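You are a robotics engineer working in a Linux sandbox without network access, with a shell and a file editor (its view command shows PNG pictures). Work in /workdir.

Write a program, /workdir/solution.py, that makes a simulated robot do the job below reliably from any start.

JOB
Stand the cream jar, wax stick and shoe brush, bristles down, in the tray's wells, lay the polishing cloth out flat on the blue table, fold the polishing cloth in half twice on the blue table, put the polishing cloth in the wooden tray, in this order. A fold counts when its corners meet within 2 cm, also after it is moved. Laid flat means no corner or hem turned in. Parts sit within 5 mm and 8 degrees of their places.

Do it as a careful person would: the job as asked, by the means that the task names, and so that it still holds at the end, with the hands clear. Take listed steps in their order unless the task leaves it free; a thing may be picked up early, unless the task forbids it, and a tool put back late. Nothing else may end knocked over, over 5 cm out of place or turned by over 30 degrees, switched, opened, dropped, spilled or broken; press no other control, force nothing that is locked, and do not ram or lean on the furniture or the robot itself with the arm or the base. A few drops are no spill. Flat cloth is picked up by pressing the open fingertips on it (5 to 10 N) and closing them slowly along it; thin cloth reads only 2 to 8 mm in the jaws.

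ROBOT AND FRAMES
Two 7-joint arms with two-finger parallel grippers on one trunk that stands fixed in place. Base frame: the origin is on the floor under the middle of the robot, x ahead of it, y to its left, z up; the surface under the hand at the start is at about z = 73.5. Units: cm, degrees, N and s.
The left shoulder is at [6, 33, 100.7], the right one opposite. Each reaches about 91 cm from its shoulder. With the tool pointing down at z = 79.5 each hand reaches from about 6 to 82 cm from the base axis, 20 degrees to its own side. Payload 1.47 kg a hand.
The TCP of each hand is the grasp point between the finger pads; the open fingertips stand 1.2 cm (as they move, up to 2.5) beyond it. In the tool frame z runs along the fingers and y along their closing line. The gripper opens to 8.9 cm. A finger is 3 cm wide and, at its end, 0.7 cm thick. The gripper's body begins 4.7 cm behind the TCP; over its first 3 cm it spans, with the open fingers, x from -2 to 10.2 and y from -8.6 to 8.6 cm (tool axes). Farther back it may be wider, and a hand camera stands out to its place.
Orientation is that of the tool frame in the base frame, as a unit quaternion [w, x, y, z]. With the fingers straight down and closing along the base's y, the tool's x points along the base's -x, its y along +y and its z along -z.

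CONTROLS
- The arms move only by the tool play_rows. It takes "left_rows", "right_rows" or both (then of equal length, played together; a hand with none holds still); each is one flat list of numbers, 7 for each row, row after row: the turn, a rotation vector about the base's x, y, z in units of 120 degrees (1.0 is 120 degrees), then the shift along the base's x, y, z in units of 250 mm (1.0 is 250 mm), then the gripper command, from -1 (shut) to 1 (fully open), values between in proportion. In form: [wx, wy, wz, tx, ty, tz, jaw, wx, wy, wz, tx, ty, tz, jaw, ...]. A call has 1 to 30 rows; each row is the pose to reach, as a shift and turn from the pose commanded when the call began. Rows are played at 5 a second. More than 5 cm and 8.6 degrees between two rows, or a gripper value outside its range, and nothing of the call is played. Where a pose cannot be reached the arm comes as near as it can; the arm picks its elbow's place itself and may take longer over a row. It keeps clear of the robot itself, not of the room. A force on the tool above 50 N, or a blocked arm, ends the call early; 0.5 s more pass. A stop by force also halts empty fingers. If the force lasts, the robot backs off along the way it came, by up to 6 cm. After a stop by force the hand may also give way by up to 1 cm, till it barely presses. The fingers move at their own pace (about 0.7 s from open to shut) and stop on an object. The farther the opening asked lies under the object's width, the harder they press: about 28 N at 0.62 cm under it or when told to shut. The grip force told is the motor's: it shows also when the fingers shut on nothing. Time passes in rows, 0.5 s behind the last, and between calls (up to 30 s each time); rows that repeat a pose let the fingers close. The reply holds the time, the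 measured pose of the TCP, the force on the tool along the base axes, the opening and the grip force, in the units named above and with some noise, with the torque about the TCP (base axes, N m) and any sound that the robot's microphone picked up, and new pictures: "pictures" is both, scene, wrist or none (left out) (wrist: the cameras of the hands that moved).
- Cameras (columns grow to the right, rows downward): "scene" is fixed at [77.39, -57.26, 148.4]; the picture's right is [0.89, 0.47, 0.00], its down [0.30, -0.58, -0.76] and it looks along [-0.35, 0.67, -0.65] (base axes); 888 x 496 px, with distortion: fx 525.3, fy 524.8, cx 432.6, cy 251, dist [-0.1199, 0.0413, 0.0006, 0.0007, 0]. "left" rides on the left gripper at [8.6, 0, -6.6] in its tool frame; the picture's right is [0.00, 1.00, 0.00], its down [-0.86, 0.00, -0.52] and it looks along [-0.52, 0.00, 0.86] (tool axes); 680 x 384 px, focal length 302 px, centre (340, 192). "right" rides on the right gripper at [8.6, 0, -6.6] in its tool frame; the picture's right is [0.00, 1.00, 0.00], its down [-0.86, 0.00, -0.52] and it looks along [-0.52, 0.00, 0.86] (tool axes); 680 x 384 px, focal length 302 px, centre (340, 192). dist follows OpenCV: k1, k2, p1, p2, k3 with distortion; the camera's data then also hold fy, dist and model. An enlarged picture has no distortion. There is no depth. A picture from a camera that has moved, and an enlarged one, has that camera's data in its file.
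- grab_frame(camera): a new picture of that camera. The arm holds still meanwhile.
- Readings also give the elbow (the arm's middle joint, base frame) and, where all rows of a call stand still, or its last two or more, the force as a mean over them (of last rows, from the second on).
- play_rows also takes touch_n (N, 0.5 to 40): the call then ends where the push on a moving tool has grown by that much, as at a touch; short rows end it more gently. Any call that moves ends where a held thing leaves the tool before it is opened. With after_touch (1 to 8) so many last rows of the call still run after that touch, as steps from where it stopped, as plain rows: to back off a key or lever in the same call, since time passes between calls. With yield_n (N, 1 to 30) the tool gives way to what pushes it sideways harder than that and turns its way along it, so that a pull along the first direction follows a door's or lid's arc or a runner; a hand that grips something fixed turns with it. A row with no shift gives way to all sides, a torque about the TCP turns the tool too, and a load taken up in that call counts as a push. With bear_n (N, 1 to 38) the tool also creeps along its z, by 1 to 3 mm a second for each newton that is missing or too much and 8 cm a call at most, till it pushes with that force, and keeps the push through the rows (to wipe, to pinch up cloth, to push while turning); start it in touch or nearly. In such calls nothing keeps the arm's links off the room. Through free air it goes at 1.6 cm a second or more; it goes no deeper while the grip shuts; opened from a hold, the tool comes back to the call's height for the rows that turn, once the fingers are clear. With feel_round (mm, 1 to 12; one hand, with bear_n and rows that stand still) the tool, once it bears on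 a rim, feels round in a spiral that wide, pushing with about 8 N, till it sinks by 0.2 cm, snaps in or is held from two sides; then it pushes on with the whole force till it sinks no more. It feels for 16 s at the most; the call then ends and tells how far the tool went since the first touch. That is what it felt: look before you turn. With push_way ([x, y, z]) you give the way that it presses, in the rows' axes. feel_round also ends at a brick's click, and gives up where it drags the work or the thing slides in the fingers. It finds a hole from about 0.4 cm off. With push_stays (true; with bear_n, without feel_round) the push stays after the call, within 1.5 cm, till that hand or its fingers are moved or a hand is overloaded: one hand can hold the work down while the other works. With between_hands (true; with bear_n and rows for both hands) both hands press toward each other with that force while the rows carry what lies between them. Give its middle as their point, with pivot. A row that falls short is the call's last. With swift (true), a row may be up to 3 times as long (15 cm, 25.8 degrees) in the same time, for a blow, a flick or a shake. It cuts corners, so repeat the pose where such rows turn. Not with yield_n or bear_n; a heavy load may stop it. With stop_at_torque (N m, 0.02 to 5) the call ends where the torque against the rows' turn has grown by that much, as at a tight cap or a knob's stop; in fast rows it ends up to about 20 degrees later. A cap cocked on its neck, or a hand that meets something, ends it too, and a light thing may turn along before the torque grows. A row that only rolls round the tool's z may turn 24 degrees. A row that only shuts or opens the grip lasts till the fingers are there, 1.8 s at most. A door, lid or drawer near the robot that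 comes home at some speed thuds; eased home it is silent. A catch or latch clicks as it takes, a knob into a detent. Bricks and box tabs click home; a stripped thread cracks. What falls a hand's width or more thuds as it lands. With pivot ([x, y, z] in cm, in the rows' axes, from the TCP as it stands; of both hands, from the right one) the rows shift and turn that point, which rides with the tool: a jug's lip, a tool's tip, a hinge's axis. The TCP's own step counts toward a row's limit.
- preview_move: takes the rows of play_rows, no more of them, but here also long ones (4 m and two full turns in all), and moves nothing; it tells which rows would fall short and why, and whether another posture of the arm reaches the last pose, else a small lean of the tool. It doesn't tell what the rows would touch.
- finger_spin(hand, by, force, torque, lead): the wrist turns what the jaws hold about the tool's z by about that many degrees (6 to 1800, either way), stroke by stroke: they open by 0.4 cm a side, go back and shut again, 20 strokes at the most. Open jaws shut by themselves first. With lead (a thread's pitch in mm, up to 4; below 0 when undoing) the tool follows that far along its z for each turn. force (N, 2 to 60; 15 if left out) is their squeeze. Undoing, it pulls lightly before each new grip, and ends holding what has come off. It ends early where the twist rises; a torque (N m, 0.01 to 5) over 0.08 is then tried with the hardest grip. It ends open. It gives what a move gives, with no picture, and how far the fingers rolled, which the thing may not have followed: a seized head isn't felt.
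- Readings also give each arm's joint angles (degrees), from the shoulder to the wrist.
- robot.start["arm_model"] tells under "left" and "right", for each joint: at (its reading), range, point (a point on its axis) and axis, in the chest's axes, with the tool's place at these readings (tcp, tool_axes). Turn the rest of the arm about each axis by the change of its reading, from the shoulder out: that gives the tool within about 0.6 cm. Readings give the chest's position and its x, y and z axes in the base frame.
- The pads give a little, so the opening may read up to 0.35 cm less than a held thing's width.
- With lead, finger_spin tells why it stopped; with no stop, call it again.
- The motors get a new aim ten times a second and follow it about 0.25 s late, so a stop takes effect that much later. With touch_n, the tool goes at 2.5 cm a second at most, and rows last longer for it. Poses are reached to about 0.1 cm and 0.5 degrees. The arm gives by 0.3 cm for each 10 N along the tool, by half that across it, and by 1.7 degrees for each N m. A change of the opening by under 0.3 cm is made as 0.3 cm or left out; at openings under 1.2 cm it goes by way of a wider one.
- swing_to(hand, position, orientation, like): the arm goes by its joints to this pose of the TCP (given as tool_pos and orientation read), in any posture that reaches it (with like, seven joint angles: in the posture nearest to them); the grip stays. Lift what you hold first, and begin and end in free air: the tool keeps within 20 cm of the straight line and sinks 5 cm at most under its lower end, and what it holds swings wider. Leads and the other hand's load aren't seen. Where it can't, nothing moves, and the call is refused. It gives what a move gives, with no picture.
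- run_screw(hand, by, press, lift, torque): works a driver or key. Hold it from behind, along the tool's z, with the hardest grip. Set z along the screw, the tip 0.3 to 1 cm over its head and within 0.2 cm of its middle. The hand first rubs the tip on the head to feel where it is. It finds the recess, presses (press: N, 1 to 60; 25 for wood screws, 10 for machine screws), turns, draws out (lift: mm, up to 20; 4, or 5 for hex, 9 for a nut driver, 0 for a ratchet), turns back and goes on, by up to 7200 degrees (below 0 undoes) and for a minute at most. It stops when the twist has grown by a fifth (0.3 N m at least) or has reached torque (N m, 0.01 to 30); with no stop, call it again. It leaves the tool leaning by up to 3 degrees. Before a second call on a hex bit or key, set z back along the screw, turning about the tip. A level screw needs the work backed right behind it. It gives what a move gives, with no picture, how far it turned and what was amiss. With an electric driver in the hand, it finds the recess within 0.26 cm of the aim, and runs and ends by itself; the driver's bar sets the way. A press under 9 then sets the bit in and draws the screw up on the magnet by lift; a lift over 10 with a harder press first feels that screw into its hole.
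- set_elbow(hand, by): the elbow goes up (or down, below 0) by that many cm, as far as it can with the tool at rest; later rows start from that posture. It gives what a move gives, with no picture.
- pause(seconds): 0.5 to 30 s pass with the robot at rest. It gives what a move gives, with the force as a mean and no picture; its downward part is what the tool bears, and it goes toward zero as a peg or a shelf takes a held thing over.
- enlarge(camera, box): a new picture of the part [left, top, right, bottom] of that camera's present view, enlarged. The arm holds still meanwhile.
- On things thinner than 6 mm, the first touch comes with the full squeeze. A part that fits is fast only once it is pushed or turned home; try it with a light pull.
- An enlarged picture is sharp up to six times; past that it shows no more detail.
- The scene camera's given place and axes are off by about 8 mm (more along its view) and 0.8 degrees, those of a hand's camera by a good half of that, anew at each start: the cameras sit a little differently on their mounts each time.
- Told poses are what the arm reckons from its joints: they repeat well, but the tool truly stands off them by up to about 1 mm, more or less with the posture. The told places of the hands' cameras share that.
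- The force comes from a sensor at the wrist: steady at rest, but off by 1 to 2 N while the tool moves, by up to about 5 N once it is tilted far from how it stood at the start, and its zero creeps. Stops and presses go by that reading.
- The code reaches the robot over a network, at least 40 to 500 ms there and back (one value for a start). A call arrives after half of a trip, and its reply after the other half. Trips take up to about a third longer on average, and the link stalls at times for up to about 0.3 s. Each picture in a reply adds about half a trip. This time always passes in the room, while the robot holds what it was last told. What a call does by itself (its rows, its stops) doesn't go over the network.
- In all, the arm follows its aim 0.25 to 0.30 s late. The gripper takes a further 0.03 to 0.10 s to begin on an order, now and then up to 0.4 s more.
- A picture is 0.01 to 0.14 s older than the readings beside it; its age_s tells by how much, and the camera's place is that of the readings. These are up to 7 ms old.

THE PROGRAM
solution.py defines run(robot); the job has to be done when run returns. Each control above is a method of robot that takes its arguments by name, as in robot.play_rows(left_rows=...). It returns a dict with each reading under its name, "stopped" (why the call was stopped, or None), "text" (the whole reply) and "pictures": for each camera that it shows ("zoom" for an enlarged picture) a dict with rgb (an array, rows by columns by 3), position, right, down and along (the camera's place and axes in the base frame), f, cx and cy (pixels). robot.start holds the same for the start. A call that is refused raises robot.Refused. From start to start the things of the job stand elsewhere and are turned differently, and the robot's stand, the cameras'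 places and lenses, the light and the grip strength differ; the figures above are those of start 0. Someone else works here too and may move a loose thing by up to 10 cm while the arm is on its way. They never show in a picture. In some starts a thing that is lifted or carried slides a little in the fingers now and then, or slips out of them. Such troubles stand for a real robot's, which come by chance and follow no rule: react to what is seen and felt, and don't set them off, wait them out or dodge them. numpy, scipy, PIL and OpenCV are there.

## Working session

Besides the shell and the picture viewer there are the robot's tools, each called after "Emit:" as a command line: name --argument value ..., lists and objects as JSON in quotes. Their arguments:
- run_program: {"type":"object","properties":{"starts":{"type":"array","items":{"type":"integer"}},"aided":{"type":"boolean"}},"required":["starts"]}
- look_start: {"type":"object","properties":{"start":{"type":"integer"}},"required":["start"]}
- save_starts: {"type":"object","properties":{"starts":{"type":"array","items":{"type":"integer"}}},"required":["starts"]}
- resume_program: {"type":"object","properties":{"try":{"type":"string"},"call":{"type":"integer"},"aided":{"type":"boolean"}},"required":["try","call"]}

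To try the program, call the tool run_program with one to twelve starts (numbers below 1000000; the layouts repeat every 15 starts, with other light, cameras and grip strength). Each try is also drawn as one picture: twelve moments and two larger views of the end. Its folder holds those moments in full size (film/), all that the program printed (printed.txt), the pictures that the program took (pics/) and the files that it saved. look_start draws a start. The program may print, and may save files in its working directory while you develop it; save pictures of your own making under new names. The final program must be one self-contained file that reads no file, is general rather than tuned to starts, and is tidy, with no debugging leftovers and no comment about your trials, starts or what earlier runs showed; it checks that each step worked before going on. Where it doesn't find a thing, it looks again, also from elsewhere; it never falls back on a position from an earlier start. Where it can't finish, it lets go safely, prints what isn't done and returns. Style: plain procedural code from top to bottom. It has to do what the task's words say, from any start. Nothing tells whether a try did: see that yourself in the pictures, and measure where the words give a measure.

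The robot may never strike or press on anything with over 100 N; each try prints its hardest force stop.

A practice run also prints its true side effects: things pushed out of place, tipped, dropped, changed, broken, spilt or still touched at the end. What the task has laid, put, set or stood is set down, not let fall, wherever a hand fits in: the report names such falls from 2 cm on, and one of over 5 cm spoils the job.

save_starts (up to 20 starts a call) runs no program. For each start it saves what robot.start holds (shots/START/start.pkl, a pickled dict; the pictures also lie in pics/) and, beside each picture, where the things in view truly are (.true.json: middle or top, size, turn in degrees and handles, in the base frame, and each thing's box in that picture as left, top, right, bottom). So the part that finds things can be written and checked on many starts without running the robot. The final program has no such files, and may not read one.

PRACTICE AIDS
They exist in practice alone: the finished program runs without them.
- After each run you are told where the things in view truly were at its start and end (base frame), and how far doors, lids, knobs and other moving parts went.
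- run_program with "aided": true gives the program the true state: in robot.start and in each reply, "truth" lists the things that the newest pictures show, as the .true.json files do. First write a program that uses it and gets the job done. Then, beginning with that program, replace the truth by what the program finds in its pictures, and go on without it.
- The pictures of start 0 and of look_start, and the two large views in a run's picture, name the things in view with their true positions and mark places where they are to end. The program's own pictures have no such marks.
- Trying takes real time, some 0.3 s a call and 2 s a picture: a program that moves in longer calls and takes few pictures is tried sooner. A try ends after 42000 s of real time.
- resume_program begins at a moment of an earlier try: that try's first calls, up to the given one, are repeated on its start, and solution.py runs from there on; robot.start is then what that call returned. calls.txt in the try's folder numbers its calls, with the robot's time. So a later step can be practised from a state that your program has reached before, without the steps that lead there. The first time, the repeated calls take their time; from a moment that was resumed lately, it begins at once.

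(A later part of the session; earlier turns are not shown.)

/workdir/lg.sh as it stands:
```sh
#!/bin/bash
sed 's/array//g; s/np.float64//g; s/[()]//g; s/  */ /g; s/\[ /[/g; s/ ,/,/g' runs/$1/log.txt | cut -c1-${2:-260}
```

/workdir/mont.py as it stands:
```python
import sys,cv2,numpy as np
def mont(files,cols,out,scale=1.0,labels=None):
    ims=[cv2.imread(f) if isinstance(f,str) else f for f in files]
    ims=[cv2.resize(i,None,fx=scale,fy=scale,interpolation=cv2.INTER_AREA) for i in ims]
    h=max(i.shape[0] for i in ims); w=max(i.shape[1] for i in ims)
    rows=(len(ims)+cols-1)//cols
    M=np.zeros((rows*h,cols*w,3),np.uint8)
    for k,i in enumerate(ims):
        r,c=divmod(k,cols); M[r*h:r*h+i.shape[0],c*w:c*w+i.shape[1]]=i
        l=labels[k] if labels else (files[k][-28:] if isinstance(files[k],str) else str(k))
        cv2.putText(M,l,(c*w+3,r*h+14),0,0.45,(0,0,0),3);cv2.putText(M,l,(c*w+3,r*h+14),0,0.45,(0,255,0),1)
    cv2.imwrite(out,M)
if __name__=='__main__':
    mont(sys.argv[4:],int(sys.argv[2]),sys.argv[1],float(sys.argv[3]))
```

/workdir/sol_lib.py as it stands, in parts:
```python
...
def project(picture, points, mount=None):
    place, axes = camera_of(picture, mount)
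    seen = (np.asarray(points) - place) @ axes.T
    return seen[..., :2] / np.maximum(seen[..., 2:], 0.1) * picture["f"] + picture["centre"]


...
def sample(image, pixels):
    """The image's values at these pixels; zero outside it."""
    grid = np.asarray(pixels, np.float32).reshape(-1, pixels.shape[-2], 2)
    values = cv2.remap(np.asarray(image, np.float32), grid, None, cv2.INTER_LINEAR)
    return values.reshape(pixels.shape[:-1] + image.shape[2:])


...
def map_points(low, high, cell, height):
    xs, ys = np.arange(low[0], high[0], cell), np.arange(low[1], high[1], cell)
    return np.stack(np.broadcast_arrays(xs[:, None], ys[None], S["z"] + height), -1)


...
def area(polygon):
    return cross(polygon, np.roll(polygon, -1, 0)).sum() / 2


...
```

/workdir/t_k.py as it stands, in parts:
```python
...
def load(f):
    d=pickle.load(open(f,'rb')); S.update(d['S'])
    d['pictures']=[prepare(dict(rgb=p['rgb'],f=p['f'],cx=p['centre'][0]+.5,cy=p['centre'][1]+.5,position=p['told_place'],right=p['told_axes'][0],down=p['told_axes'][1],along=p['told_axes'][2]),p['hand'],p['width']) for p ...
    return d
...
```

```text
truly, at the start (base frame, cm): shoe brush middle [72.0, 30.5, 75.2], turned 135.0 degrees; cream jar middle [77.2, 21.7, 75.5], turned 130.0 degrees; wax stick middle [68.0, 3.1, 76.4], turned -13.0 degrees; polishing cloth middle [71.0, -16.1, 75.5], its own corners [[68.2, -5.7, 73.6], [71.0, -16.7, 73.6], [81.0, -24.3, 75.4], [65.9, -11.2, 76.1]], 19% lying open; blue table top [59.0, 0.5, 73.5], turned 0.0 degrees; wooden tray top [48.5, 20.0, 74.1], turned -90.0 degrees; top plate middle [37.2, 59.5, 75.8], turned -90.0 degrees; guide plate middle [29.0, 59.5, 75.3], turned -90.0 degrees; rib rest middle [29.0, 59.5, 74.1], turned -90.0 degrees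; die base middle [46.5, 59.5, 78.6], turned -90.0 degrees; medium punch middle [33.2, 44.0, 76.5], turned -90.0 degrees; medium punch middle [37.6, 44.0, 76.5], turned -90.0 degrees; large punch middle [42.0, 44.0, 76.5], turned -90.0 degrees; small punch middle [35.4, 40.0, 76.5], turned -90.0 degrees; medium punch middle [46.4, 44.0, 76.5], turned -90.0 degrees; small punch middle [39.8, 40.0, 76.5], turned -90.0 degrees
truly, at the end (base frame, cm): shoe brush middle [61.6, 25.0, 75.8], turned 91.0 degrees; cream jar middle [61.8, 17.3, 76.1], turned 116.0 degrees; wax stick middle [61.8, 12.6, 77.0], turned -103.0 degrees; polishing cloth middle [53.1, -10.8, 73.7], its own corners [[38.6, -25.7, 73.9], [38.5, 3.6, 73.6], [67.6, 3.9, 73.8], [67.3, -24.8, 74.1]], 97% lying open; blue table top [59.0, 0.5, 73.5], turned 0.0 degrees; wooden tray top [48.4, 20.2, 74.1], turned -89.0 degrees; small punch middle [35.4, 40.0, 76.5], turned -90.0 degrees; small punch middle [39.8, 40.0, 76.5], turned -90.0 degrees; medium punch middle [37.6, 44.0, 76.5], turned -90.0 degrees; medium punch middle [33.2, 44.0, 76.5], turned -90.0 degrees; small punch middle [44.2, 40.0, 76.5], turned -90.0 degrees; large punch middle [42.0, 44.0, 76.5], turned -90.0 degrees; medium punch middle [46.4, 44.0, 76.5], turned -90.0 degrees; medium punch middle [48.6, 40.0, 76.5], turned -90.0 degrees; small punch middle [50.8, 44.0, 76.5], turned -90.0 degrees; punch rack middle [42.0, 42.0, 74.6], turned -90.0 degrees
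truly, parts that move: ninth strap end turns from 0 (shut) to 125 (open) degrees: 125 at the start, 125 to 125 on the way, 125 at the end; first strap end turns from 0 (shut) to 125 (open) degrees: 125 at the start, 125 to 125 on the way, 125 at the end; second strap end turns from 0 (shut) to 125 (open) degrees: 125 at the start, 125 to 125 on the way, 125 at the end; eighth strap end turns from 0 (shut) to 125 (open) degrees: 125 at the start, 125 to 125 on the way, 125 at the end; third strap end turns from 0 (shut) to 125 (open) degrees: 125 at the start, 125 to 125 on the way, 125 at the end; fifth strap end turns from 0 (shut) to 125 (open) degrees: 125 at the start, 125 to 125 on the way, 125 at the end; seventh strap end turns from 0 (shut) to 125 (open) degrees: 125 at the start, 125 to 125 on the way, 125 at the end; sixth strap end turns from 0 (shut) to 125 (open) degrees: 125 at the start, 125 to 125 on the way, 125 at the end
t 2009.2
Not done: lay the cloth out flat
Not done: fold the cloth in half twice
Not done: put the cloth in the tray

start 44: the program crashed; ended at 1773 s after 871 calls; force stops 0; side effects: none; picture: runs/080_start44/film.png
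truly, at the start (base frame, cm): shoe brush middle [73.4, 25.8, 75.2], turned -177.0 degrees; cream jar middle [74.3, 32.4, 75.5], turned 174.0 degrees; wax stick middle [66.2, -4.9, 76.4], turned 50.0 degrees; polishing cloth middle [75.0, 0.0, 75.8], its own corners [[72.2, 10.0, 73.6], [72.5, -1.1, 73.6], [84.3, -7.2, 75.3], [70.6, 2.5, 73.7]], 17% lying open; blue table top [59.0, 5.5, 73.5], turned 0.0 degrees; wooden tray top [48.5, 25.0, 74.1], turned -90.0 degrees; ninth strap end middle [58.6, -33.8, 82.3], turned to 125.0 degrees (shut 0.0, open 125.0); guide plate middle [29.0, 64.5, 75.3], turned -90.0 degrees; top plate middle [37.2, 64.5, 75.8], turned -90.0 degrees; medium punch middle [33.2, 49.0, 76.5], turned -90.0 degrees; eighth strap end middle [58.6, -40.2, 82.3], turned to 125.0 degrees (shut 0.0, open 125.0); medium punch middle [37.6, 49.0, 76.5], turned -90.0 degrees; small punch middle [35.4, 45.0, 76.5], turned -90.0 degrees; large punch middle [42.0, 49.0, 76.5], turned -90.0 degrees; moulded upper middle [61.2, -37.1, 78.1], turned 0.0 degrees; small punch middle [39.8, 45.0, 76.5], turned -90.0 degrees
truly, at the end (base frame, cm): shoe brush middle [61.8, 29.8, 75.8], turned -90.0 degrees; cream jar middle [61.7, 21.9, 76.1], turned 173.0 degrees; wax stick middle [61.8, 17.2, 77.0], turned -40.0 degrees; polishing cloth middle [69.1, -20.4, 74.4], its own corners [[76.8, -7.8, 73.6], [81.4, -31.1, 74.5], [54.0, -28.3, 73.6], [58.9, -5.8, 73.6]], 64% lying open; blue table top [59.0, 5.5, 73.5], turned 0.0 degrees; wooden tray top [48.5, 25.0, 74.1], turned -90.0 degrees; ninth strap end middle [58.6, -33.8, 82.3], turned to 125.0 degrees (shut 0.0, open 125.0); first strap end middle [62.2, -33.3, 82.2], turned to 125.0 degrees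 (shut 0.0, open 125.0); second strap end middle [64.5, -33.3, 82.2], turned to 125.0 degrees (shut 0.0, open 125.0); eighth strap end middle [58.6, -40.2, 82.3], turned to 125.0 degrees (shut 0.0, open 125.0); third strap end middle [67.0, -33.7, 82.2], turned to 125.0 degrees (shut 0.0, open 125.0); seventh strap end middle [62.9, -40.6, 82.2], turned to 125.0 degrees (shut 0.0, open 125.0); moulded upper middle [61.2, -37.1, 78.1], turned 0.0 degrees; fourth strap end middle [68.9, -36.2, 82.2], turned to 125.0 degrees (shut 0.0, open 125.0); wooden tray middle [52.0, 25.0, 74.8], turned -90.0 degrees; sixth strap end middle [65.4, -40.2, 82.2], turned to 125.0 degrees (shut 0.0, open 125.0)
truly, parts that move: ninth strap end turns from 0 (shut) to 125 (open) degrees: 125 at the start, 125 to 125 on the way, 125 at the end; eighth strap end turns from 0 (shut) to 125 (open) degrees: 125 at the start, 125 to 125 on the way, 125 at the end; seventh strap end turns from 0 (shut) to 125 (open) degrees: 125 at the start, 125 to 125 on the way, 125 at the end; sixth strap end turns from 0 (shut) to 125 (open) degrees: 125 at the start, 125 to 125 on the way, 125 at the end; fifth strap end turns from 0 (shut) to 125 (open) degrees: 125 at the start, 125 to 125 on the way, 125 at the end; first strap end turns from 0 (shut) to 125 (open) degrees: 125 at the start, 125 to 125 on the way, 125 at the end; second strap end turns from 0 (shut) to 125 (open) degrees: 125 at the start, 125 to 125 on the way, 125 at the end; third strap end turns from 0 (shut) to 125 (open) degrees: 125 at the start, 125 to 125 on the way, 125 at the end
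Traceback (most recent call last):
  File "solution.py", line 1940, in run
    do_steps()
    ~~~~~~~~^^
  File "solution.py", line 1924, in do_steps
    line = spread_cloth()
  File "solution.py", line 1582, in spread_cloth
    turned = lay_anew(line, 3.0 * unturned)
  File "solution.py", line 1521, in lay_anew
    choice = next((own for own in pinch_choices(line, crosswise, flip)[:15] if can_lay(*own)), None)
                                  ~~~~~~~~~~~~~^^^^^^^^^^^^^^^^^^^^^^^
  File "solution.py", line 1485, in pinch_choices
    places = pinch_places(line)
  File "solution.py", line 1469, in pinch_places
    place["options"] = pinch_options(line, place)
                       ~~~~~~~~~~~~~^^^^^^^^^^^^^
  File "solution.py", line 1316, in pinch_options
    fitting = offsets[sample(depth, (offsets[:, None] + tips) / cell + 100).min(1) >= 0.6]
                      ~~~~~~^^^^^^^^^^^^^^^^^^^^^^^^^^^^^^^^^^^^^^^^^^^^^^^
  File "solution.py", line 367, in sample
    values = cv2.remap(np.asarray(image, np.float32), grid, None, cv2.INTER_LINEAR)
cv2.error: OpenCV(4.12.0) /io/opencv/modules/imgproc/src/imgwarp.cpp:1703: error: (-215:Assertion failed) !_map1.empty() in function 'remap'
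```

```bash
cd /workdir && cat > st.py <<'EOF'
import sys,re,glob
for run in sorted(glob.glob('runs/%s_start*'%sys.argv[1]),key=lambda r:int(r.split('start')[1])):
    out=[];last=None
    for l in open(run+'/log.txt'):
        n=re.search(r'#(\d+)',l); n=n[1] if n else ''
        l=re.sub(r'array|np.float64|[()]','',l); b=l.split('] ',1)[1].strip() if '] ' in l else ''
        if b.startswith('LAY'): out.append('%s%d'%({'12.0':'o','10.0':'e','38.0':'t'}.get(b.split()[1].strip(','),'?'),b.count("'")//2))
        elif b.startswith('ROUND'): out.append('\n   R#'+n)
        elif b.startswith('DONE'): out.append('DONE')
        elif b.startswith('THICK'): out.append('T'+b.split()[1])
        elif b.startswith('wiped'): out.append('W')
        elif b.startswith('put down'): out.append('PUT')
        elif b.startswith('slid'): out.append('s')
        elif b.startswith('lifted') and "'" not in b: out.append('g'+'/'.join(re.findall(r'(\d\.\d+), \[',b)))
        elif b.startswith('folded?'):
            w=b.split(); d=eval(b.split('DIST')[1][2:]); s=sorted(d)
            t='[%s]'%('/'.join(map(str,s[:2])) if s[2]>12 else s[-1])
            if last!=t: out.append(t)
            last=t
    print(run.split('start')[1],' '.join(out))
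EOF
python3 st.py 080
```

```text
30 
   R#75 e2 e2 e2 t2 e2 [0.2/0.3] s [0.2/0.5] g0.24/0.28 [1.2] s [1.7] s [1.4] s T0.44 g0.0/0.4 [1.2] s T0.45 g0.32/0.48 s [1.1] T0.33 g0.4/0.4 DONE 
   R#387 e2 e2 e2 t2 e2 t2 e2 t2 e2 e2 t2 W t2 e2 t2 [1.9/6.2] s [2.0/5.9] g0.24/0.16 [2.4/6.1] 
   R#730 e2 t2 e2 e2 t2 e2 e2 t2 e2 e2 W t2 e2 t2 W e2 [0.9/1.6] s [1.1/1.6] g0.24/0.16 [1.6/1.6]
31 
   R#88 e2 e2 e2 t2 e2 [0.2/0.4] s [0.3/0.4] g0.23/0.27 [1.0] s [0.9] T0.4 g0.34/0.42 [1.0] s [0.9] T0.4 g0.42/0.42 [1.0] DONE 
   R#326 e2 e2 e2 e2 t2 e2 [0.2/0.7] s [0.3/0.6] g0.19/0.27 [1.8] s [2.1] T0.39 g0.3/0.42 [2.5] s [2.4] s [2.3] T0.43 g0.3/0.42 [2.1] s [2.3] T0.38 g0.34/0.42 [2.0] 
   R#628 o1 t2 e2 t2 e2 [0.2/0.7] s [0.2/0.6] g0.23/0.19 [0.9/1.8]
32 
   R#89 o1 t2 PUT e2 e2 e2 e2 e2 e2 PUT e2 PUT e2 e2 e2 e2 t2 e1 e2 t2 e2 e2 t2 W e2 e2 t2 W e2 [0.6/1.5] s [0.6/1.6] g0.27/0.21 [1.3/1.5] 
   R#688 e2 t2 e2 t2 [0.7/1.6] s [0.7/1.5] g0.27/0.21 [0.8/1.5] 
   R#812 e2 t2 W e2 e2 t2 [1.1/1.4] s [1.2/1.3] g0.27/0.21 [0.9/1.4]
33 
   R#97 e2 e2 e2 t2 e2 W e2 PUT PUT [12.4] 
   R#267 o1 e2 e2 e1 e2 t2 e2 t2 e2 W e2 t2 e2 e2 t2 PUT PUT [8.8] 
   R#607 o1 e2 e2 e2 e2 e2 e2 e2 e2 e2 e2 t2 e2 e2 t2 e2 t2 e2 t2 e2 PUT PUT [9.4]
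34 
   R#76 e2 e2 t2 [0.4/0.5] s [0.3/0.4] g0.28/0.24 [0.8] s T0.42 g0.4/0.4 [0.6] DONE 
   R#234 o1 PUT o1 PUT e2 t2 e2 e2 t2 e2 t2 e2 e2 t2 e2 e2 e2 e2 t2 W e2 e2 t2 W e2 t2 e2 t2 e2 t2 e2
35 
   R#76 e2 t2 t2 e2 e2 t2 e2 t2 t2 e2 t2 e2 e2 t2 W t2 e2 e2 e2 [0.2/1.4] s [0.2/1.3] g0.27/0.27 [0.7] s [1.3] s T0.42 g0.32/0.36 [1.5] s [1.6] T0.44 g0.36/0.44 [1.3] s [1.5] T0.41 g0.36/0.44 [1.3] 
   R#623 o1 t2 e2 t2 [0.7/1.2] s [0.7/1.3] g0.24/0.27 [1.0] s [1.8] s [1.2] T0.5 g0.41/0.41 [0.8] DONE 
   R#811 e2 e2 e2 t2 e2 t2 t2 W e2 e2 t2 W e2 [0.7/1.9] s g0.27/0.27 [1.4] s [1.6] s [1.3] T0.43 g0.27/0.27 [1.2] s [1.0] T0.43 g0.53/0.53 [1.2] DONE
36 
37 
   R#75 e2 e2 e2 t2 e2 t2 e2 t2 W e2 [0.9/1.3] s [0.8/1.3] 
   R#292 e2 t2 W t2 e2 t2 [0.9/2.3] s [0.7/2.3] g0.2/0.28 [2.6] s s [2.7] T0.38 g0.2/0.25 [2.0] s s s T0.41 g0.15/0.4 [1.9] s T0.42 g0.2/0.25 
   R#607 o1 e2 e2 e2 e2 e2 e2 W e2 e2 t2 W e2 [0.4/0.6] s [0.3/0.6]
41 
   R#75 e2 e2 e2 t2 [0.4/2.3] s [0.7/2.4] g0.2/0.2 [1.8/2.3] 
   R#216 e2 t2 e2 t2 e2 e2 o1 e2 e1 e2 e2 e2 e2 e2 o1 e2 e2 e2 e2 t2 W e2 e2 t2 e2 e2 t2 e2 e2
42 
   R#75 e2 e2 t2 e2 [0.2/0.5] s [0.2/0.6] g0.22/0.22 [21.2] 
   R#206 e2 e2 t2 e2 t2 W e2 [0.9/0.9] s [0.8/1.0] g0.29/0.29 [1.0] s s [1.1] T0.39 g0.32/0.36 [1.8] s T0.41 g0.32/0.4 [1.4] s [1.5] s [1.4] T0.38 g0.4/0.5 [0.9] DONE 
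   R#541 e2 e2 e2 o1 e2 e2 t2 e2 t2 [0.7/1.7] s [0.6/2.0] g0.25/0.22 [16.7] s [16.6] T0.31 g0.36/0.4 [16.5] s [16.4] T0.33 g0.32/0.4 [16.5] s T0.31 g0.32/0.4
43 
   R#75 e2 o1 o1 e2 e2 t2 e2 [0.6/0.7] s g0.11/0.25 [0.4/0.6] 
   R#255 e2 e2 e2 e2 t2 e2 t2 t2 e2 [0.3/1.0] s g0.25/0.25 [2.0] s [2.2] T0.41 g0.32/0.4 [1.8] s s T0.45 g0.4/0.4 [1.7] DONE 
   R#589 e2 e2 e2 e2 e2 e2 e2 e2 t2
44 
   R#97 e2 e2 e2 t2 e2 e2 [0.5/0.8] s [0.4/0.7] g0.3/0.3 [1.2] s s [1.1] T0.42 g0.44/0.44 [0.9] DONE 
   R#336 e2 t2 e2 t2 [0.5/0.6] s [0.5/0.7] g0.3/0.22 [2.1] s T0.45 g0.3/0.44 [2.0] s [1.9] s T0.44 g0.18/0.41 [2.0] s T0.42 g0.41/0.41 [1.7] DONE 
   R#606 e1 e2 t2 e2 t2 e2 e2 W
```

```bash
cd /workdir && for r in runs/080_*; do echo -n "$(tail -1 $r/log.txt | cut -d']' -f1)  "; done; echo; for r in runs/062_*; do echo -n "$(tail -1 $r/log.txt | cut -d']' -f1)  "; done; echo; ls -la --time-style=full-iso runs/080_start35/film.png runs/080_start36/film.png; cat v6.py; cat t_k.py | head -30; df -h . | tail -1
```

```text
[2332/10915 #1075  [1627/7975 #769  [2370/11666 #969  [2235/11912 #1042  [1808/9183 #824  [2815/12447 #1207  [204/647 #104  [1907/9099 #878  [1920/10977 #815  [1958/9565 #889  [1991/9988 #871  [1773/8643 #779  
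[547/1663 #225  [554/1680 #241  [503/1587 #232  [633/2083 #265  [699/2496 #295  [573/1805 #244  [593/2161 #271  [661/2465 #265  [621/2222 #273  [559/1940 #246  [656/1997 #252  [954/3177 #409  
-rw-r--r-- 1 agent agent 1553905 1970-01-01 00:00:00.000000000 +0000 runs/080_start35/film.png
-rw-r--r-- 1 agent agent 1534744 1970-01-01 00:00:00.000000000 +0000 runs/080_start36/film.png
import sys,glob,json,numpy as np,cv2
from mont import mont
def hovers(run):
    out=[]
    for f in sorted(glob.glob(f'runs/{run}/pics/*_[lr]*t.json')):
        d=json.load(open(f))
        if d['position'][0]<35 and d['position'][2]<92: out.append(f[:-5]+'.png')
    return out
if __name__=='__main__':
    fs=[hovers(a.split(':')[0])[int(k)] for a in sys.argv[1:] for k in a.split(':')[1:]]
    mont([cv2.imread(f)[:,170:510] for f in fs],4,'tmp/a.png',1,[f[5:16]+f[-13:-4] for f in fs])
from t_ov import *
import glob
def load(f):
    d=pickle.load(open(f,'rb')); S.update(d['S'])
    d['pictures']=[prepare(dict(rgb=p['rgb'],f=p['f'],cx=p['centre'][0]+.5,cy=p['centre'][1]+.5,position=p['told_place'],right=p['told_axes'][0],down=p['told_axes'][1],along=p['told_axes'][2]),p['hand'],p['width']) for p in d['pictures']]
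    return d
if __name__=='__main__':
  ims=[];labs=[]
  for n in ('shoe brush','cream jar','wax stick'):
    for f in sorted(glob.glob('runs/069_*/d*_fall.pkl')):
        d=load(f)
        if d['name']!=n or 'centre' not in d['truth'] or d['truth']['centre'][2]<70: continue
        c=np.array(d['truth']['centre'])
        ims.append(crop(d['pictures'][0],c,c[None],span=13,size=170)); labs.append(f[9:16]+' %d'%d['truth']['tilt'])
  mont(ims,8,'tmp/a.png',1,labs)
  print(d['truth'])
/dev/vda        252G  5.8G   76G   8% /
```

```bash
cd /workdir && cat > v7.py <<'EOF'
import sys,glob
from t_k import *
def top(d,k=0,size=330,span=None):
    line=d['line']; c=(line.min(0)+line.max(0))/2; span=span or (np.ptp(line,axis=0).max()+5)
    g=map_points(c-span/2,c+span/2,span/size,0.3)[:size,:size][::-1,::-1]
    p=d['pictures'][k]
    im=sample(p['rgb'],project(p,g))[...,::-1]
    return np.clip(im*230/np.percentile(im,99),0,255).astype(np.uint8)
if __name__=='__main__':
    ims=[];labs=[]
    for a in sys.argv[3:]:
        run,tag,lo,hi=a.split(':')
        for f in sorted(glob.glob('runs/%s/d*_%s.pkl'%(run,tag)),key=lambda f:int(f.split('/d')[1].split('_')[0])):
            n=int(f.split('/d')[1].split('_')[0])
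            if int(lo)<=n<=int(hi):
                d=load(f)
                if d.get('line') is not None: ims.append(top(d,1,int(sys.argv[2]))); labs.append(run[-2:]+' '+f.split('/d')[1][:-4])
    mont(ims,int(sys.argv[1]),'tmp/a.png',1,labs)
EOF
python3 v7.py 7 220 '080_start35:*:76:460'
```

```text
(no output)
```

View /workdir/tmp/a.png

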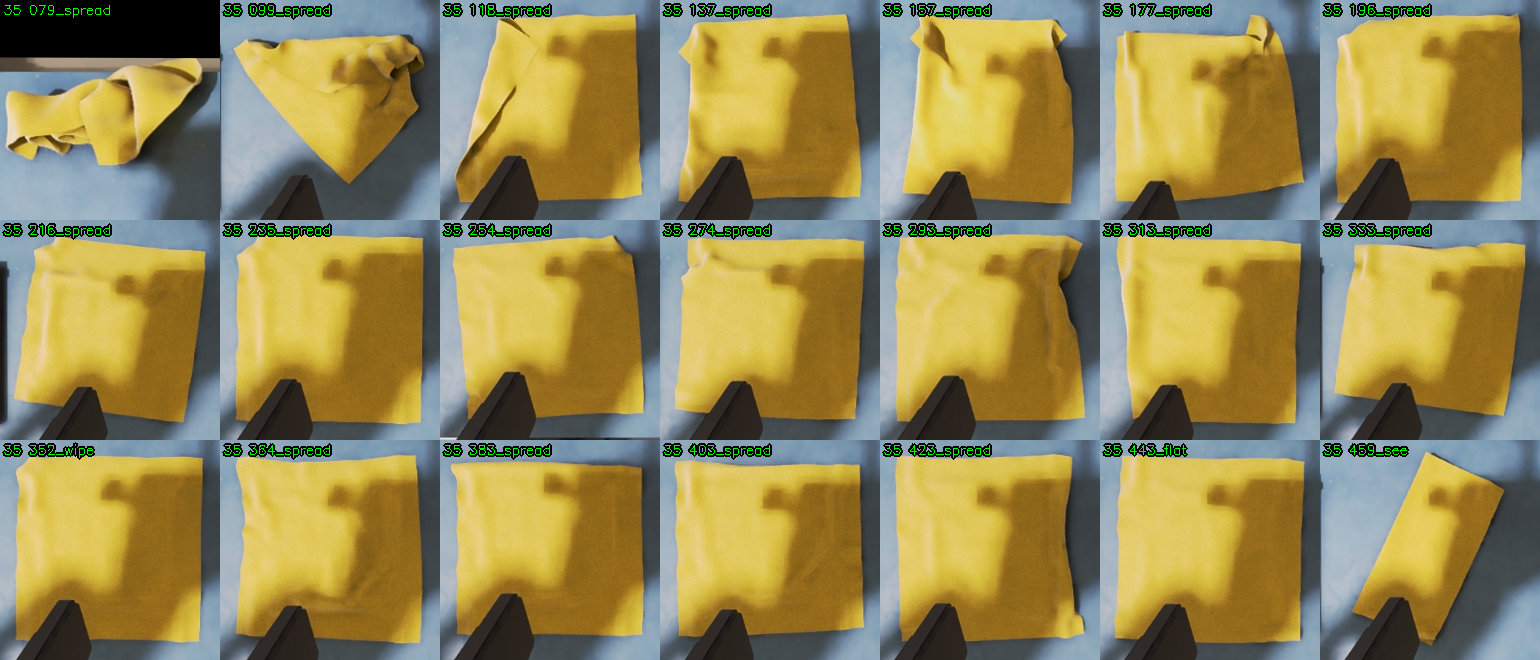

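```bash
cd /workdir && diff old/src068/e_spread.py src/e_spread.py; diff old/src068/d_cloth.py src/d_cloth.py; diff old/src068/a_core.py src/a_core.py | head -40; python3 - <<'EOF'
import re,glob,numpy as np
for b in ('062','080'):
    C=[];L=[]
    for run in sorted(glob.glob('/workdir/runs/%s_start*'%b)):
        for l in open(run+'/log.txt'):
            l=re.sub(r'array|np.float64|[()]','',l); t=l.split('] ',1)[1].strip() if '] ' in l else ''
            if t.startswith("lifted '"): L+=[tuple(map(float,x)) for x in re.findall(r"', ([\d.]+), ([\d.]+)",t)]
            if t.startswith("closed") and '[' not in t: C+=[tuple(map(float,x)) for x in re.findall(r"([\d.]+), ([\d.]+), ([-\d.]+)",t)]
    print(b,len(L),np.percentile(L,[5,25,50,75,95],axis=0).T.round(2).tolist(),np.percentile(C,[5,25,50,75,95],axis=0).T.round(2).tolist())
EOF
./lg.sh 080_start35 200 | grep 'flat? 0' | head -20
```

```text
5,13c5
< PINCH_WIDTH = 4.0
< EMPTY, ONE_LAYER, TWO_LAYERS, WEDGED = 0.1, 0.17, 0.37, 0.9
< 
< 
< def lane():
<     """The y of the middle of the free table beside the tray."""
<     (_, right), (_, left) = S["table"]
<     sides = on_tray(rectangle((0, 0), TRAY_SIZE))[:, 1]
<     return (right + sides.min()) / 2 if sides.min() - right > left - sides.max() else (left + sides.max()) / 2
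---
> EMPTY, ONE_LAYER, TWO_LAYERS, NEARLY_SHUT, WEDGED = 0.1, 0.17, 0.37, 0.7, 0.9
32d23
<     S["edge"] = near_edge(pictures)
64,67d54
< def hand_points(hand_pose, width=PINCH_WIDTH):
<     return in_base(np.vstack([finger_points(width), body_points(width)]), hand_pose)
< 
< 
123c110,111
<     rub(dict.fromkeys(grasps, push), np.linspace(PINCH_WIDTH, 0.0, 8))
---
>     rub(dict.fromkeys(grasps, push), np.linspace(PINCH_WIDTH, NEARLY_SHUT, 7))
>     set_jaws(dict.fromkeys(grasps, 0.0), wait=1)
24c24
< FULL_OPEN = 8.89
---
> FULL_OPEN, PINCH_WIDTH = 8.89, 4.0
153a154,157
> 
> 
> def hand_points(hand_pose, width=PINCH_WIDTH):
>     return in_base(np.vstack([finger_points(width), body_points(width)]), hand_pose)
062 134 [[0.16, 0.24, 0.24, 0.28, 0.57], [5.84, 25.32, 27.7, 28.0, 28.3]] [[0.16, 0.24, 0.26, 0.56, 0.78], [2.96, 4.55, 25.7, 27.9, 28.2], [3.36, 5.0, 5.95, 6.7, 8.04]]
080 671 [[0.2, 0.24, 0.25, 0.28, 0.6], [10.65, 21.0, 23.8, 27.5, 28.1]] [[0.2, 0.24, 0.25, 0.63, 0.84], [2.65, 8.25, 22.4, 26.0, 28.1], [3.5, 5.0, 6.0, 7.0, 8.85]]
[497/2348 #216] flat? 0.0 836.62 [29.33 29.69 28.39 28.48] 1.56 2.05 [0.48 0.47 2.1 0.32]
[542/2621 #235] flat? 0.0 852.2 [29.13 29.43 29.1 29.42] 1.66 2.32 [0.21 0.29 2.39 0.38]
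[588/2891 #254] flat? 0.0 850.45 [29.24 28.43 28.94 29.31] 1.5 2.02 [0.56 0.42 2.05 0.28]
[634/3178 #274] flat? 0.0 847.81 [29.49 29.61 27.92 28.57] 1.13 1.08 [0.34 0.62 0.05 0.64]
[1026/5322 #443] flat? 0.0 866.34 [29.52 29.09 29.26 29.65] 0.62 0.62 [0.13 0.62 0.41 0.16]
[1576/7742 #683] flat? 0.0 850.13 [29.61 29.59 28.34 28.09] 0.73 0.57 [0.24 0.31 0.37 0.27]
[1620/7948 #702] flat? 0.0 839.87 [29.39 28.38 28.93 29.66] 0.51 0.51 [0.33 0.09 0.33 0.51]
[2169/10129 #936] flat? 0.0 855.74 [29.67 29.29 29.65 29.44] 1.38 1.88 [1.49 0.71 1.94 0.55]
[2467/11272 #1058] flat? 0.0 863.95 [29.7 29.82 28.8 29.63] 0.55 0.55 [0.33 0.25 0.12 0.41]
```

```bash
cd /workdir && cat > v8.py <<'EOF'
from v7 import *
import re
ims=[];labs=[]
for run in sorted(sum([glob.glob('runs/%s_start*'%b) for b in sys.argv[1:]],[])):
    n=None
    for l in open(run+'/log.txt'):
        if '] LAY (38' in l: n=int(re.search(r'#(\d+)',l)[1]); break
    if n is None: continue
    fs=sorted([f for f in glob.glob(run+'/d*.pkl') if int(f.split('/d')[1].split('_')[0])>n],key=lambda f:int(f.split('/d')[1].split('_')[0]))
    d=load(fs[0]); ims.append(top(d,1,255)); labs.append(run[-2:]+' '+fs[0].split('/d')[1][:-4]+' %d'%area(d['line']))
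mont(ims,6,'tmp/a.png',1,labs)
EOF
python3 v8.py 062 080
```

```text
(no output)
```

View /workdir/tmp/a.png

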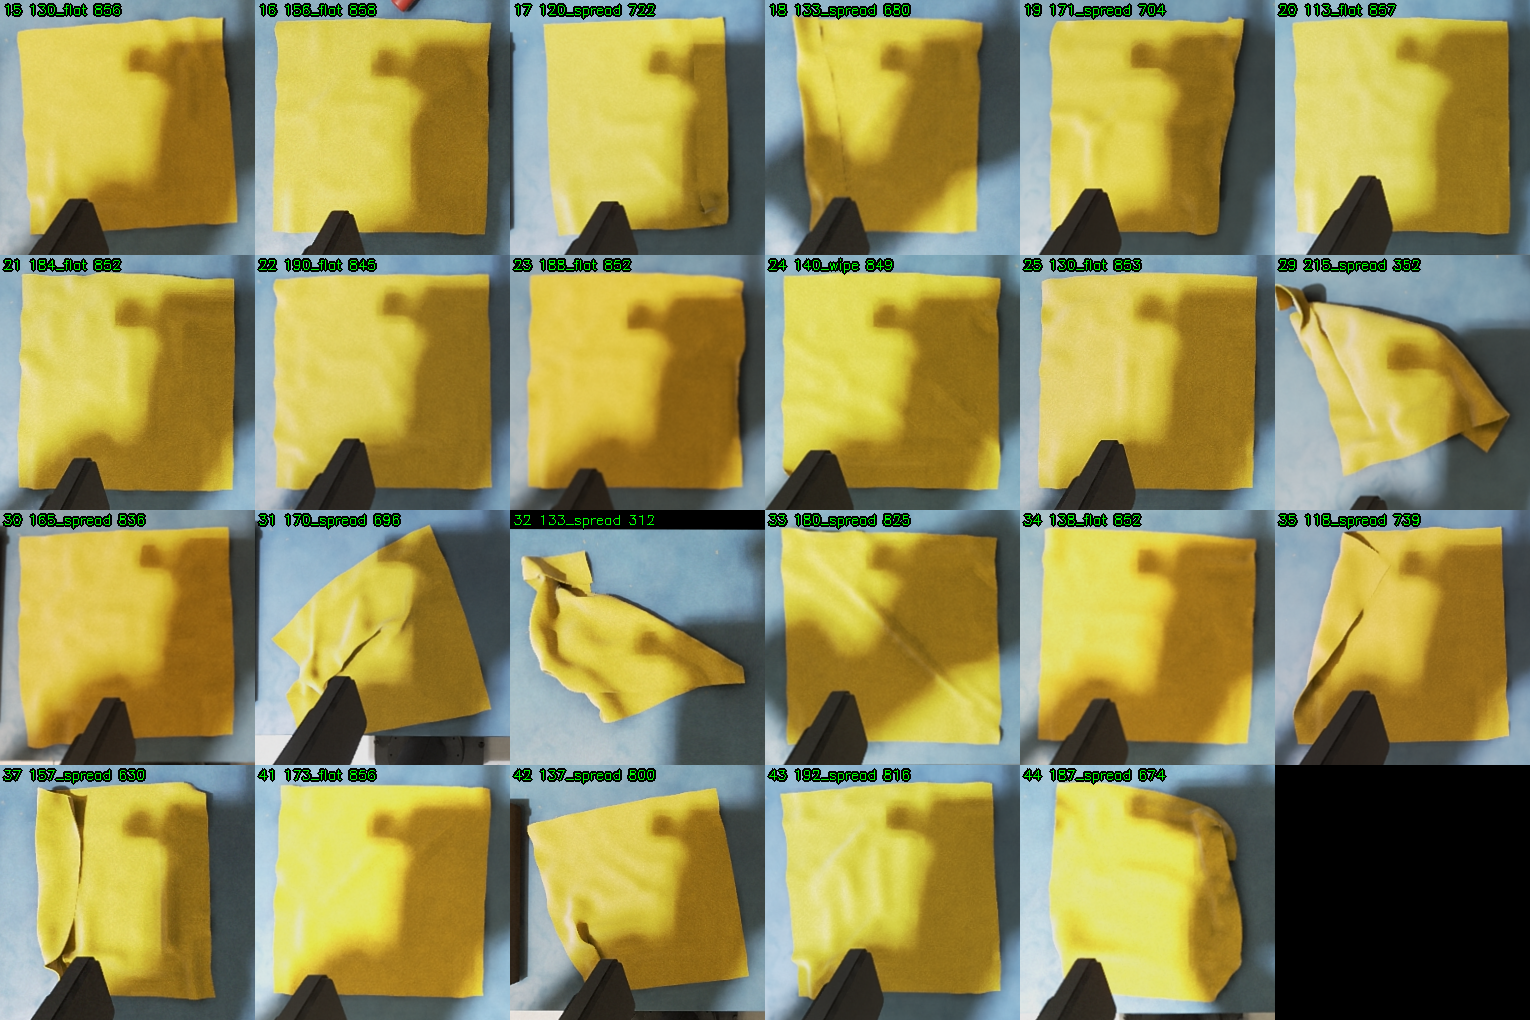

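```bash
cd /workdir && ./lg.sh 080_start33 250 | awk -F'#' '{split($2,a,"]"); if (a[1]>=246 && a[1]<=267) print}' | grep -v snap | cut -c1-230 | head -30; echo; ./lg.sh 080_start37 250 | awk -F'#' '{split($2,a,"]"); if (a[1]>=284 && a[1]<=293) print}' | cut -c1-250;  ./lg.sh 080_start37 200 | grep -E "\] (edge|table z)" | head -3
```

```text
[532/2432 #247] !! right hand out of reach, approached as far as the arm can: row 2 row 2: joint 1 at its end 1 is at the shoulder; short by 2.9 cm and 0.0 degrees
[533/2439 #248] !! right hand out of reach, approached as far as the arm can: row 1 row 1: joint 1 at its end 1 is at the shoulder; short by 1.5 cm and 0.0 degrees
[534/2445 #249] !! right hand out of reach, approached as far as the arm can: row 1 row 1: joint 1 at its end 1 is at the shoulder; short by 3.6 cm and 0.0 degrees
[535/2452 #250] !! right hand out of reach, approached as far as the arm can: row 1 row 1: joint 1 at its end 1 is at the shoulder; short by 2.7 cm and 0.0 degrees
[538/2480 #252] !! left hand out of reach, approached as far as the arm can: row 7 row 7: the arm would meet the other arm; short by 1.0 cm and 1.0 degrees
[539/2486 #253] !! left hand out of reach, approached as far as the arm can: row 1 row 1: the arm would meet the other arm; short by 2.0 cm and 2.0 degrees
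[540/2491 #254] !! left hand out of reach, approached as far as the arm can: row 1 row 1: the arm would meet the other arm; short by 2.0 cm and 2.0 degrees
[541/2497 #255] !! left hand out of reach, approached as far as the arm can: row 1 row 1: the arm would meet the other arm; short by 2.0 cm and 2.0 degrees
[541/2497 #255] put down ['left'] ['left']
[544/2518 #256] !! left hand out of reach, approached as far as the arm can: row 12 row 12: the arm would meet the other arm; short by 0.4 cm and 0.0 degrees
[545/2524 #257] !! left hand out of reach, approached as far as the arm can: row 1 row 1: the arm would meet the other arm; short by 0.6 cm and 0.0 degrees
[546/2531 #258] !! left hand out of reach, approached as far as the arm can: row 1 row 1: the arm would meet the other arm; short by 0.4 cm and 0.0 degrees
[546/2537 #259] !! left hand out of reach, approached as far as the arm can: row 1 row 1: the arm would meet the other arm; short by 0.4 cm and 0.0 degrees
[554/2556 #262] !! left hand out of reach, approached as far as the arm can: row 3 row 3: the arm would meet the other arm; short by 0.7 cm and 2.0 degrees
[554/2556 #262] !! right hand out of reach, approached as far as the arm can: row 3 row 3: the arm would meet the other arm; short by 2.8 cm and 5.0 degrees
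[554/2556 #263] !! left hand out of reach, approached as far as the arm can: row 1 row 1: the arm would meet the other arm; short by 1.1 cm and 4.0 degrees
[554/2556 #263] !! right hand out of reach, approached as far as the arm can: row 1 row 1: the arm would meet the other arm; short by 3.3 cm and 6.0 degrees
[556/2557 #264] !! right hand out of reach, approached as far as the arm can: row 1 row 1: the arm would meet the other arm; short by 3.2 cm and 6.0 degrees
[556/2558 #265] !! right hand out of reach, approached as far as the arm can: row 1 row 1: the arm would meet the other arm; short by 3.2 cm and 6.0 degrees
[556/2558 #265] unwind left [-6.0, 63.1, 101.1, 88.2, -75.8, 84.1, 70.7] [5.4, -9.5, 10.2, 124.4, -11.2, 35.4, 23.7]
[559/2560 #265] unwind right [156.1, -81.3, -80.6, 76.3, -96.5, 121.5, 69.8] [48.4, -10.8, -30.5, 123.8, -23.1, 37.6, 31.5]
[559/2561 #265] unwind refused
[559/2563 #267] LOOK [[50.5, -15.3, 73.6], [44.1, -25.9, 73.6], [42.1, -23.3, 73.6], [50.0, -19.9, 73.6]], 0.23, 81.0
[559/2563 #267] folded? 1 14.92 16.92 191.9 'DIST', [12.4, 3.3, 8.6, 4.6, 11.6, 8.4]
[559/2564 #267] ROUND

[616/3163 #285] bare 0.0
[621/3176 #287] touched [0.1, -0.01, 0.29], 1.7
[627/3213 #288] slid [0.2 -1.3 4.2] None 25.23
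[632/3220 #290] unwind right [-13.6, -33.6, 26.4, 145.4, 13.6, 35.2, 3.7] [43.2, -10.3, -25.7, 123.9, -21.8, 37.1, 30.6]
[634/3224 #292] LOOK [[62.5, -9.2, 73.6], [61.9, -9.8, 73.6], [33.0, -10.5, 74.9], [33.6, -9.4, 74.6]], 0.5, 75.0
[634/3224 #292] folded? 1 15.0 31.1 442.75 'DIST', [0.8, 28.9, 1.3, 28.9, 29.6, 28.3]
[634/3226 #292] ROUND
[636/3228 #293] unwind left [-69.4, -39.9, 89.4, 108.4, 35.3, 45.9, 11.1] [-7.7, -10.3, 22.7, 124.7, -6.5, 34.9, 20.0]
[16/0 #6] table z 73.5 [0.3 -0.4 0.2]
[42/28 #18] edge 34.11 50 50
[929/4854 #433] edge 32.49 30 30
```

```bash
cd /workdir && ./lg.sh 080_start36 210 | grep -v "search shoe\|search cream\|\] tray" | sed -n 10,50p; for r in runs/080_*; do grep -m1 "\] edge" $r/log.txt | cut -d']' -f2; done | paste - - - - - -
```

```text
[67/57 #28] gripped 4.35 25.1 [-0.5 -0.2 0.3]
[67/59 #29] hold [-0.03 0.06 0. ] 0.71 [77.55 26.63 75.44] [77.7, 26.6, 75.5] 0
[67/59 #29] carry at 4.8
[76/72 #34] lower [0. 0.] -0.03 [-0.3 0. 0.3] [0.0, -0.04, 0.03] 4.35
[80/76 #37] in well cream jar [0. -0.07 0. ] 0.9 [61.7, 16.9, 76.1] 0
[85/82 #40] search wax stick [66.33, -8.05, 76.34], 0, 0, 0.5
[85/109 #40] plan wax stick 12.808641975308642, 'right', 30.0, 10, 0, 4.6, np.True_
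[113/130 #43] close wax stick [66.23 -7.97 76.34] 0.0 0.62 [66.6, -8.1, 76.5] -152.0
[115/132 #45] close wax stick [66.17 -8.03 76.34] 0.0 0.55 [66.6, -8.1, 76.5] -152.0
[115/132 #45] search wax stick
[126/222 #47] gripped 2.24 24.5 [0. -0.7 2.4]
[126/225 #48] hold [0.16 0.09 0. ] 0.36 [66.36 -8. 76.34] [66.7, -7.8, 76.4] 3
[126/225 #48] carry at 10.8
[135/299 #53] lower [0. 0.] 2.36 [-0.4 1.8 0.8] [0.0, 0.04, 0.0] 2.24
[138/329 #56] lower [0.25 0. ] 2.32 [-0.1 0.3 0.7] [0.01, 0.03, 0.01] 2.24
[142/358 #59] lower [0.13 0.22] 2.13 [-0.7 1.3 1.1] [-0.02, 0.03, 0.0] 2.24
[145/391 #62] lower [-0.12 0.22] 2.19 [-0.4 0.9 0.7] [-0.03, -0.02, 0.0] 2.24
[148/426 #65] lower [-0.25 0. ] 2.23 [-0.2 0.3 0.6] [-0.07, -0.01, 0.01] 2.24
[151/461 #68] lower [-0.13 -0.22] 2.11 [0. -0.2 0. ] [0.02, 0.01, 0.0] 2.24
[155/497 #71] lower [0.13 -0.22] 1.97 [0.1 0.2 0.4] [-0.04, 0.04, 0.02] 2.2
[156/506 #72] carry at 3.8
[170/594 #80] search wax stick
[174/600 #83] search wax stick
[178/607 #86] search wax stick
[184/614 #89] search wax stick
[187/620 #92] search wax stick
[191/626 #95] search wax stick
[195/633 #98] search wax stick
[200/640 #101] search wax stick
[204/645 #104] search wax stick
 edge 33.9 50 50	 edge 33.87 50 50	 edge 34.14 50 50	 edge 33.98 50 50	 edge 34.21 50 50	 edge 34.03 50 50
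 edge 34.05 50 50	 edge 34.11 50 50	 edge 33.99 50 50	 edge 33.97 50 50	 edge 34.1 50 50	 edge 34.13 50 50
```

View /workdir/runs/080_start36/film.png

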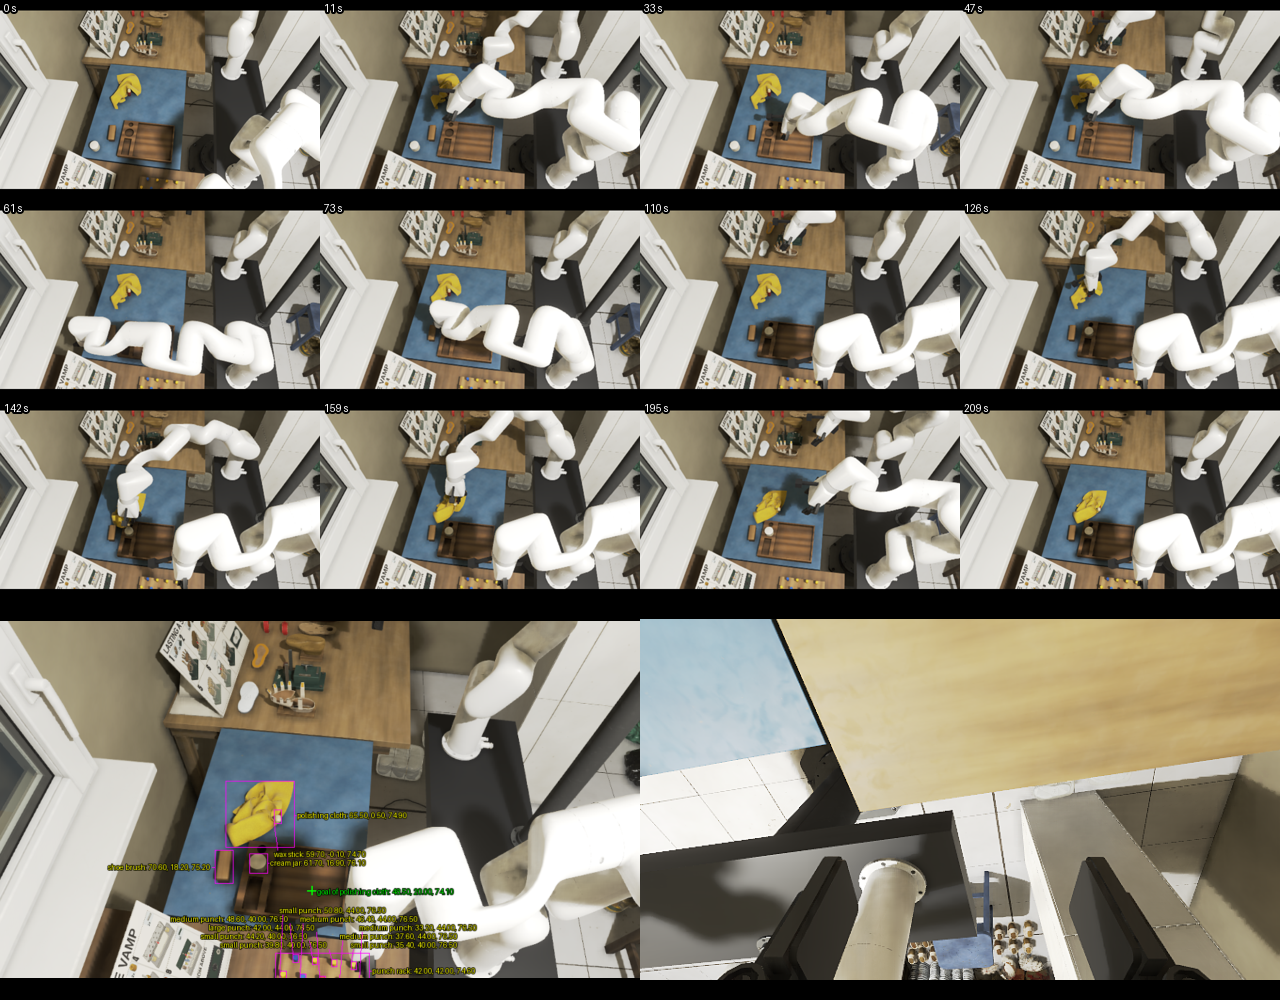

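```bash
cd /workdir && ls runs/080_start36/pics/*.png | sed 's/.*\///' | tr '\n' ' '; ./lg.sh 062_start21 200 | grep -E "wax|lower|carry|hold" | head -30; python3 - <<'EOF'
import glob,cv2
from mont import mont
fs=sorted(glob.glob('/workdir/runs/080_start36/pics/*_[lr]*t.png'))
sel=[f for f in fs if 38<=int(f.split('/')[-1][:3])<=82]
mont(sel,3,'/workdir/tmp/a.png',0.75)
EOF
```

```text
000_left.png 000_right.png 000_scene.png 004_left.png 005_right.png 012_right.png 016_left.png 019_left.png 023_right.png 025_right.png 029_left.png 030_right.png 034_left.png 037_left.png 041_left.png 044_left.png 051_left.png 054_left.png 055_right.png 059_right.png 061_right.png 066_right.png 069_right.png 102_left.png 103_right.png 105_left.png 106_right.png 108_left.png 109_right.png 112_left.png 113_right.png 115_left.png 116_right.png 118_left.png 119_right.png 122_left.png 123_right.png 125_left.png 126_right.png 128_left.png 129_right.png [44/24 #19] search wax stick [66.51, -8.18], 0.43
[60/40 #27] hold [-0. 0.01 0. ] 0.82 [77.67 26.6 75.49] [77.7, 26.6, 75.5] 0
[60/40 #27] carry at 4.8
[66/46 #30] see_hold same [0. -0.04 0.01] 0.93 free [-0. 0.03 -0.07] 0.32 0.93 TRUE [-0. -0.03 0.04] 0
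[70/50 #32] lower [0. 0.] 0.01 [0. 0.2 -0.5] [-0.03, 0.02, -0.01] 4.35
[80/57 #38] search wax stick [66.48, -8.17], 0.46
[80/65 #38] plan wax stick 12.808641975308642, 'right', 15.0, 10, 0, 4.6, None
[90/71 #41] close wax stick [66.34 -8.07 73.49] 0.0 0.27 [66.6, -8.1, 76.5] -152.0
[90/71 #41] search wax stick
[95/75 #44] search wax stick [66.51, -8.14], 0.3
[95/80 #44] plan wax stick 12.808641975308642, 'right', 15.0, 10, 0, 4.6, None
[105/86 #47] close wax stick [66.38 -8.07 73.49] 0.0 0.3 [66.6, -8.1, 76.5] -152.0
[105/86 #47] search wax stick
[108/89 #50] search wax stick [66.46, -8.12], 0.11
[108/95 #50] plan wax stick 12.808641975308642, 'right', 15.0, 10, 0, 4.6, None
[119/102 #53] close wax stick [66.37 -8.08 73.49] 0.0 0.29 [66.6, -8.1, 76.5] -152.0
[119/102 #53] search wax stick
[122/106 #56] search wax stick [66.48, -8.22], -0.02
[122/110 #56] plan wax stick 12.496141975308642, 'right', 30.0, 10, 0, 4.6, None
[132/117 #59] close wax stick [66.35 -8.1 73.49] 0.0 0.44 [66.6, -8.1, 76.5] -152.0
[134/119 #61] close wax stick [66.33 -8.12 73.49] 0.0 0.43 [66.6, -8.1, 76.5] -152.0
[140/141 #64] hold [-0.15 -0.09 0. ] 0.82 [66.04 -7.96 76.4 ] [66.3, -7.7, 76.5] 6
[140/141 #64] carry at 9.8
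[146/178 #67] see_hold same [0. -0.06 -0.01] 0.47 free [-0. 0.71 0.14] -8.77 1.0 TRUE [-0.06 0.43 0.13] 8
[149/200 #69] lower [0. 0.] 1.75 [0.1 0.1 -0.3] [0.01, 0.01, 0.0] 2.11
[153/234 #72] lower [0.2 0. ] 1.74 [0.1 -0.1 0.1] [0.05, 0.02, 0.0] 2.11
[157/264 #75] lower [0.1 0.17] 1.77 [-0.1 -0.4 0. ] [0.03, 0.03, 0.02] 2.11
[160/293 #78] lower [-0.1 0.17] 1.73 [-0.1 0. -0.1] [0.01, -0.01, -0.02] 2.11
[164/327 #81] lower [-0.2 0. ] 1.72 [0.1 -0.2 -0.1] [0.02, -0.02, -0.01] 2.11
[168/358 #84] lower [-0.1 -0.17] 1.69 [0. -0.2 -0.2] [0.05, 0.01, 0.0] 2.11
```

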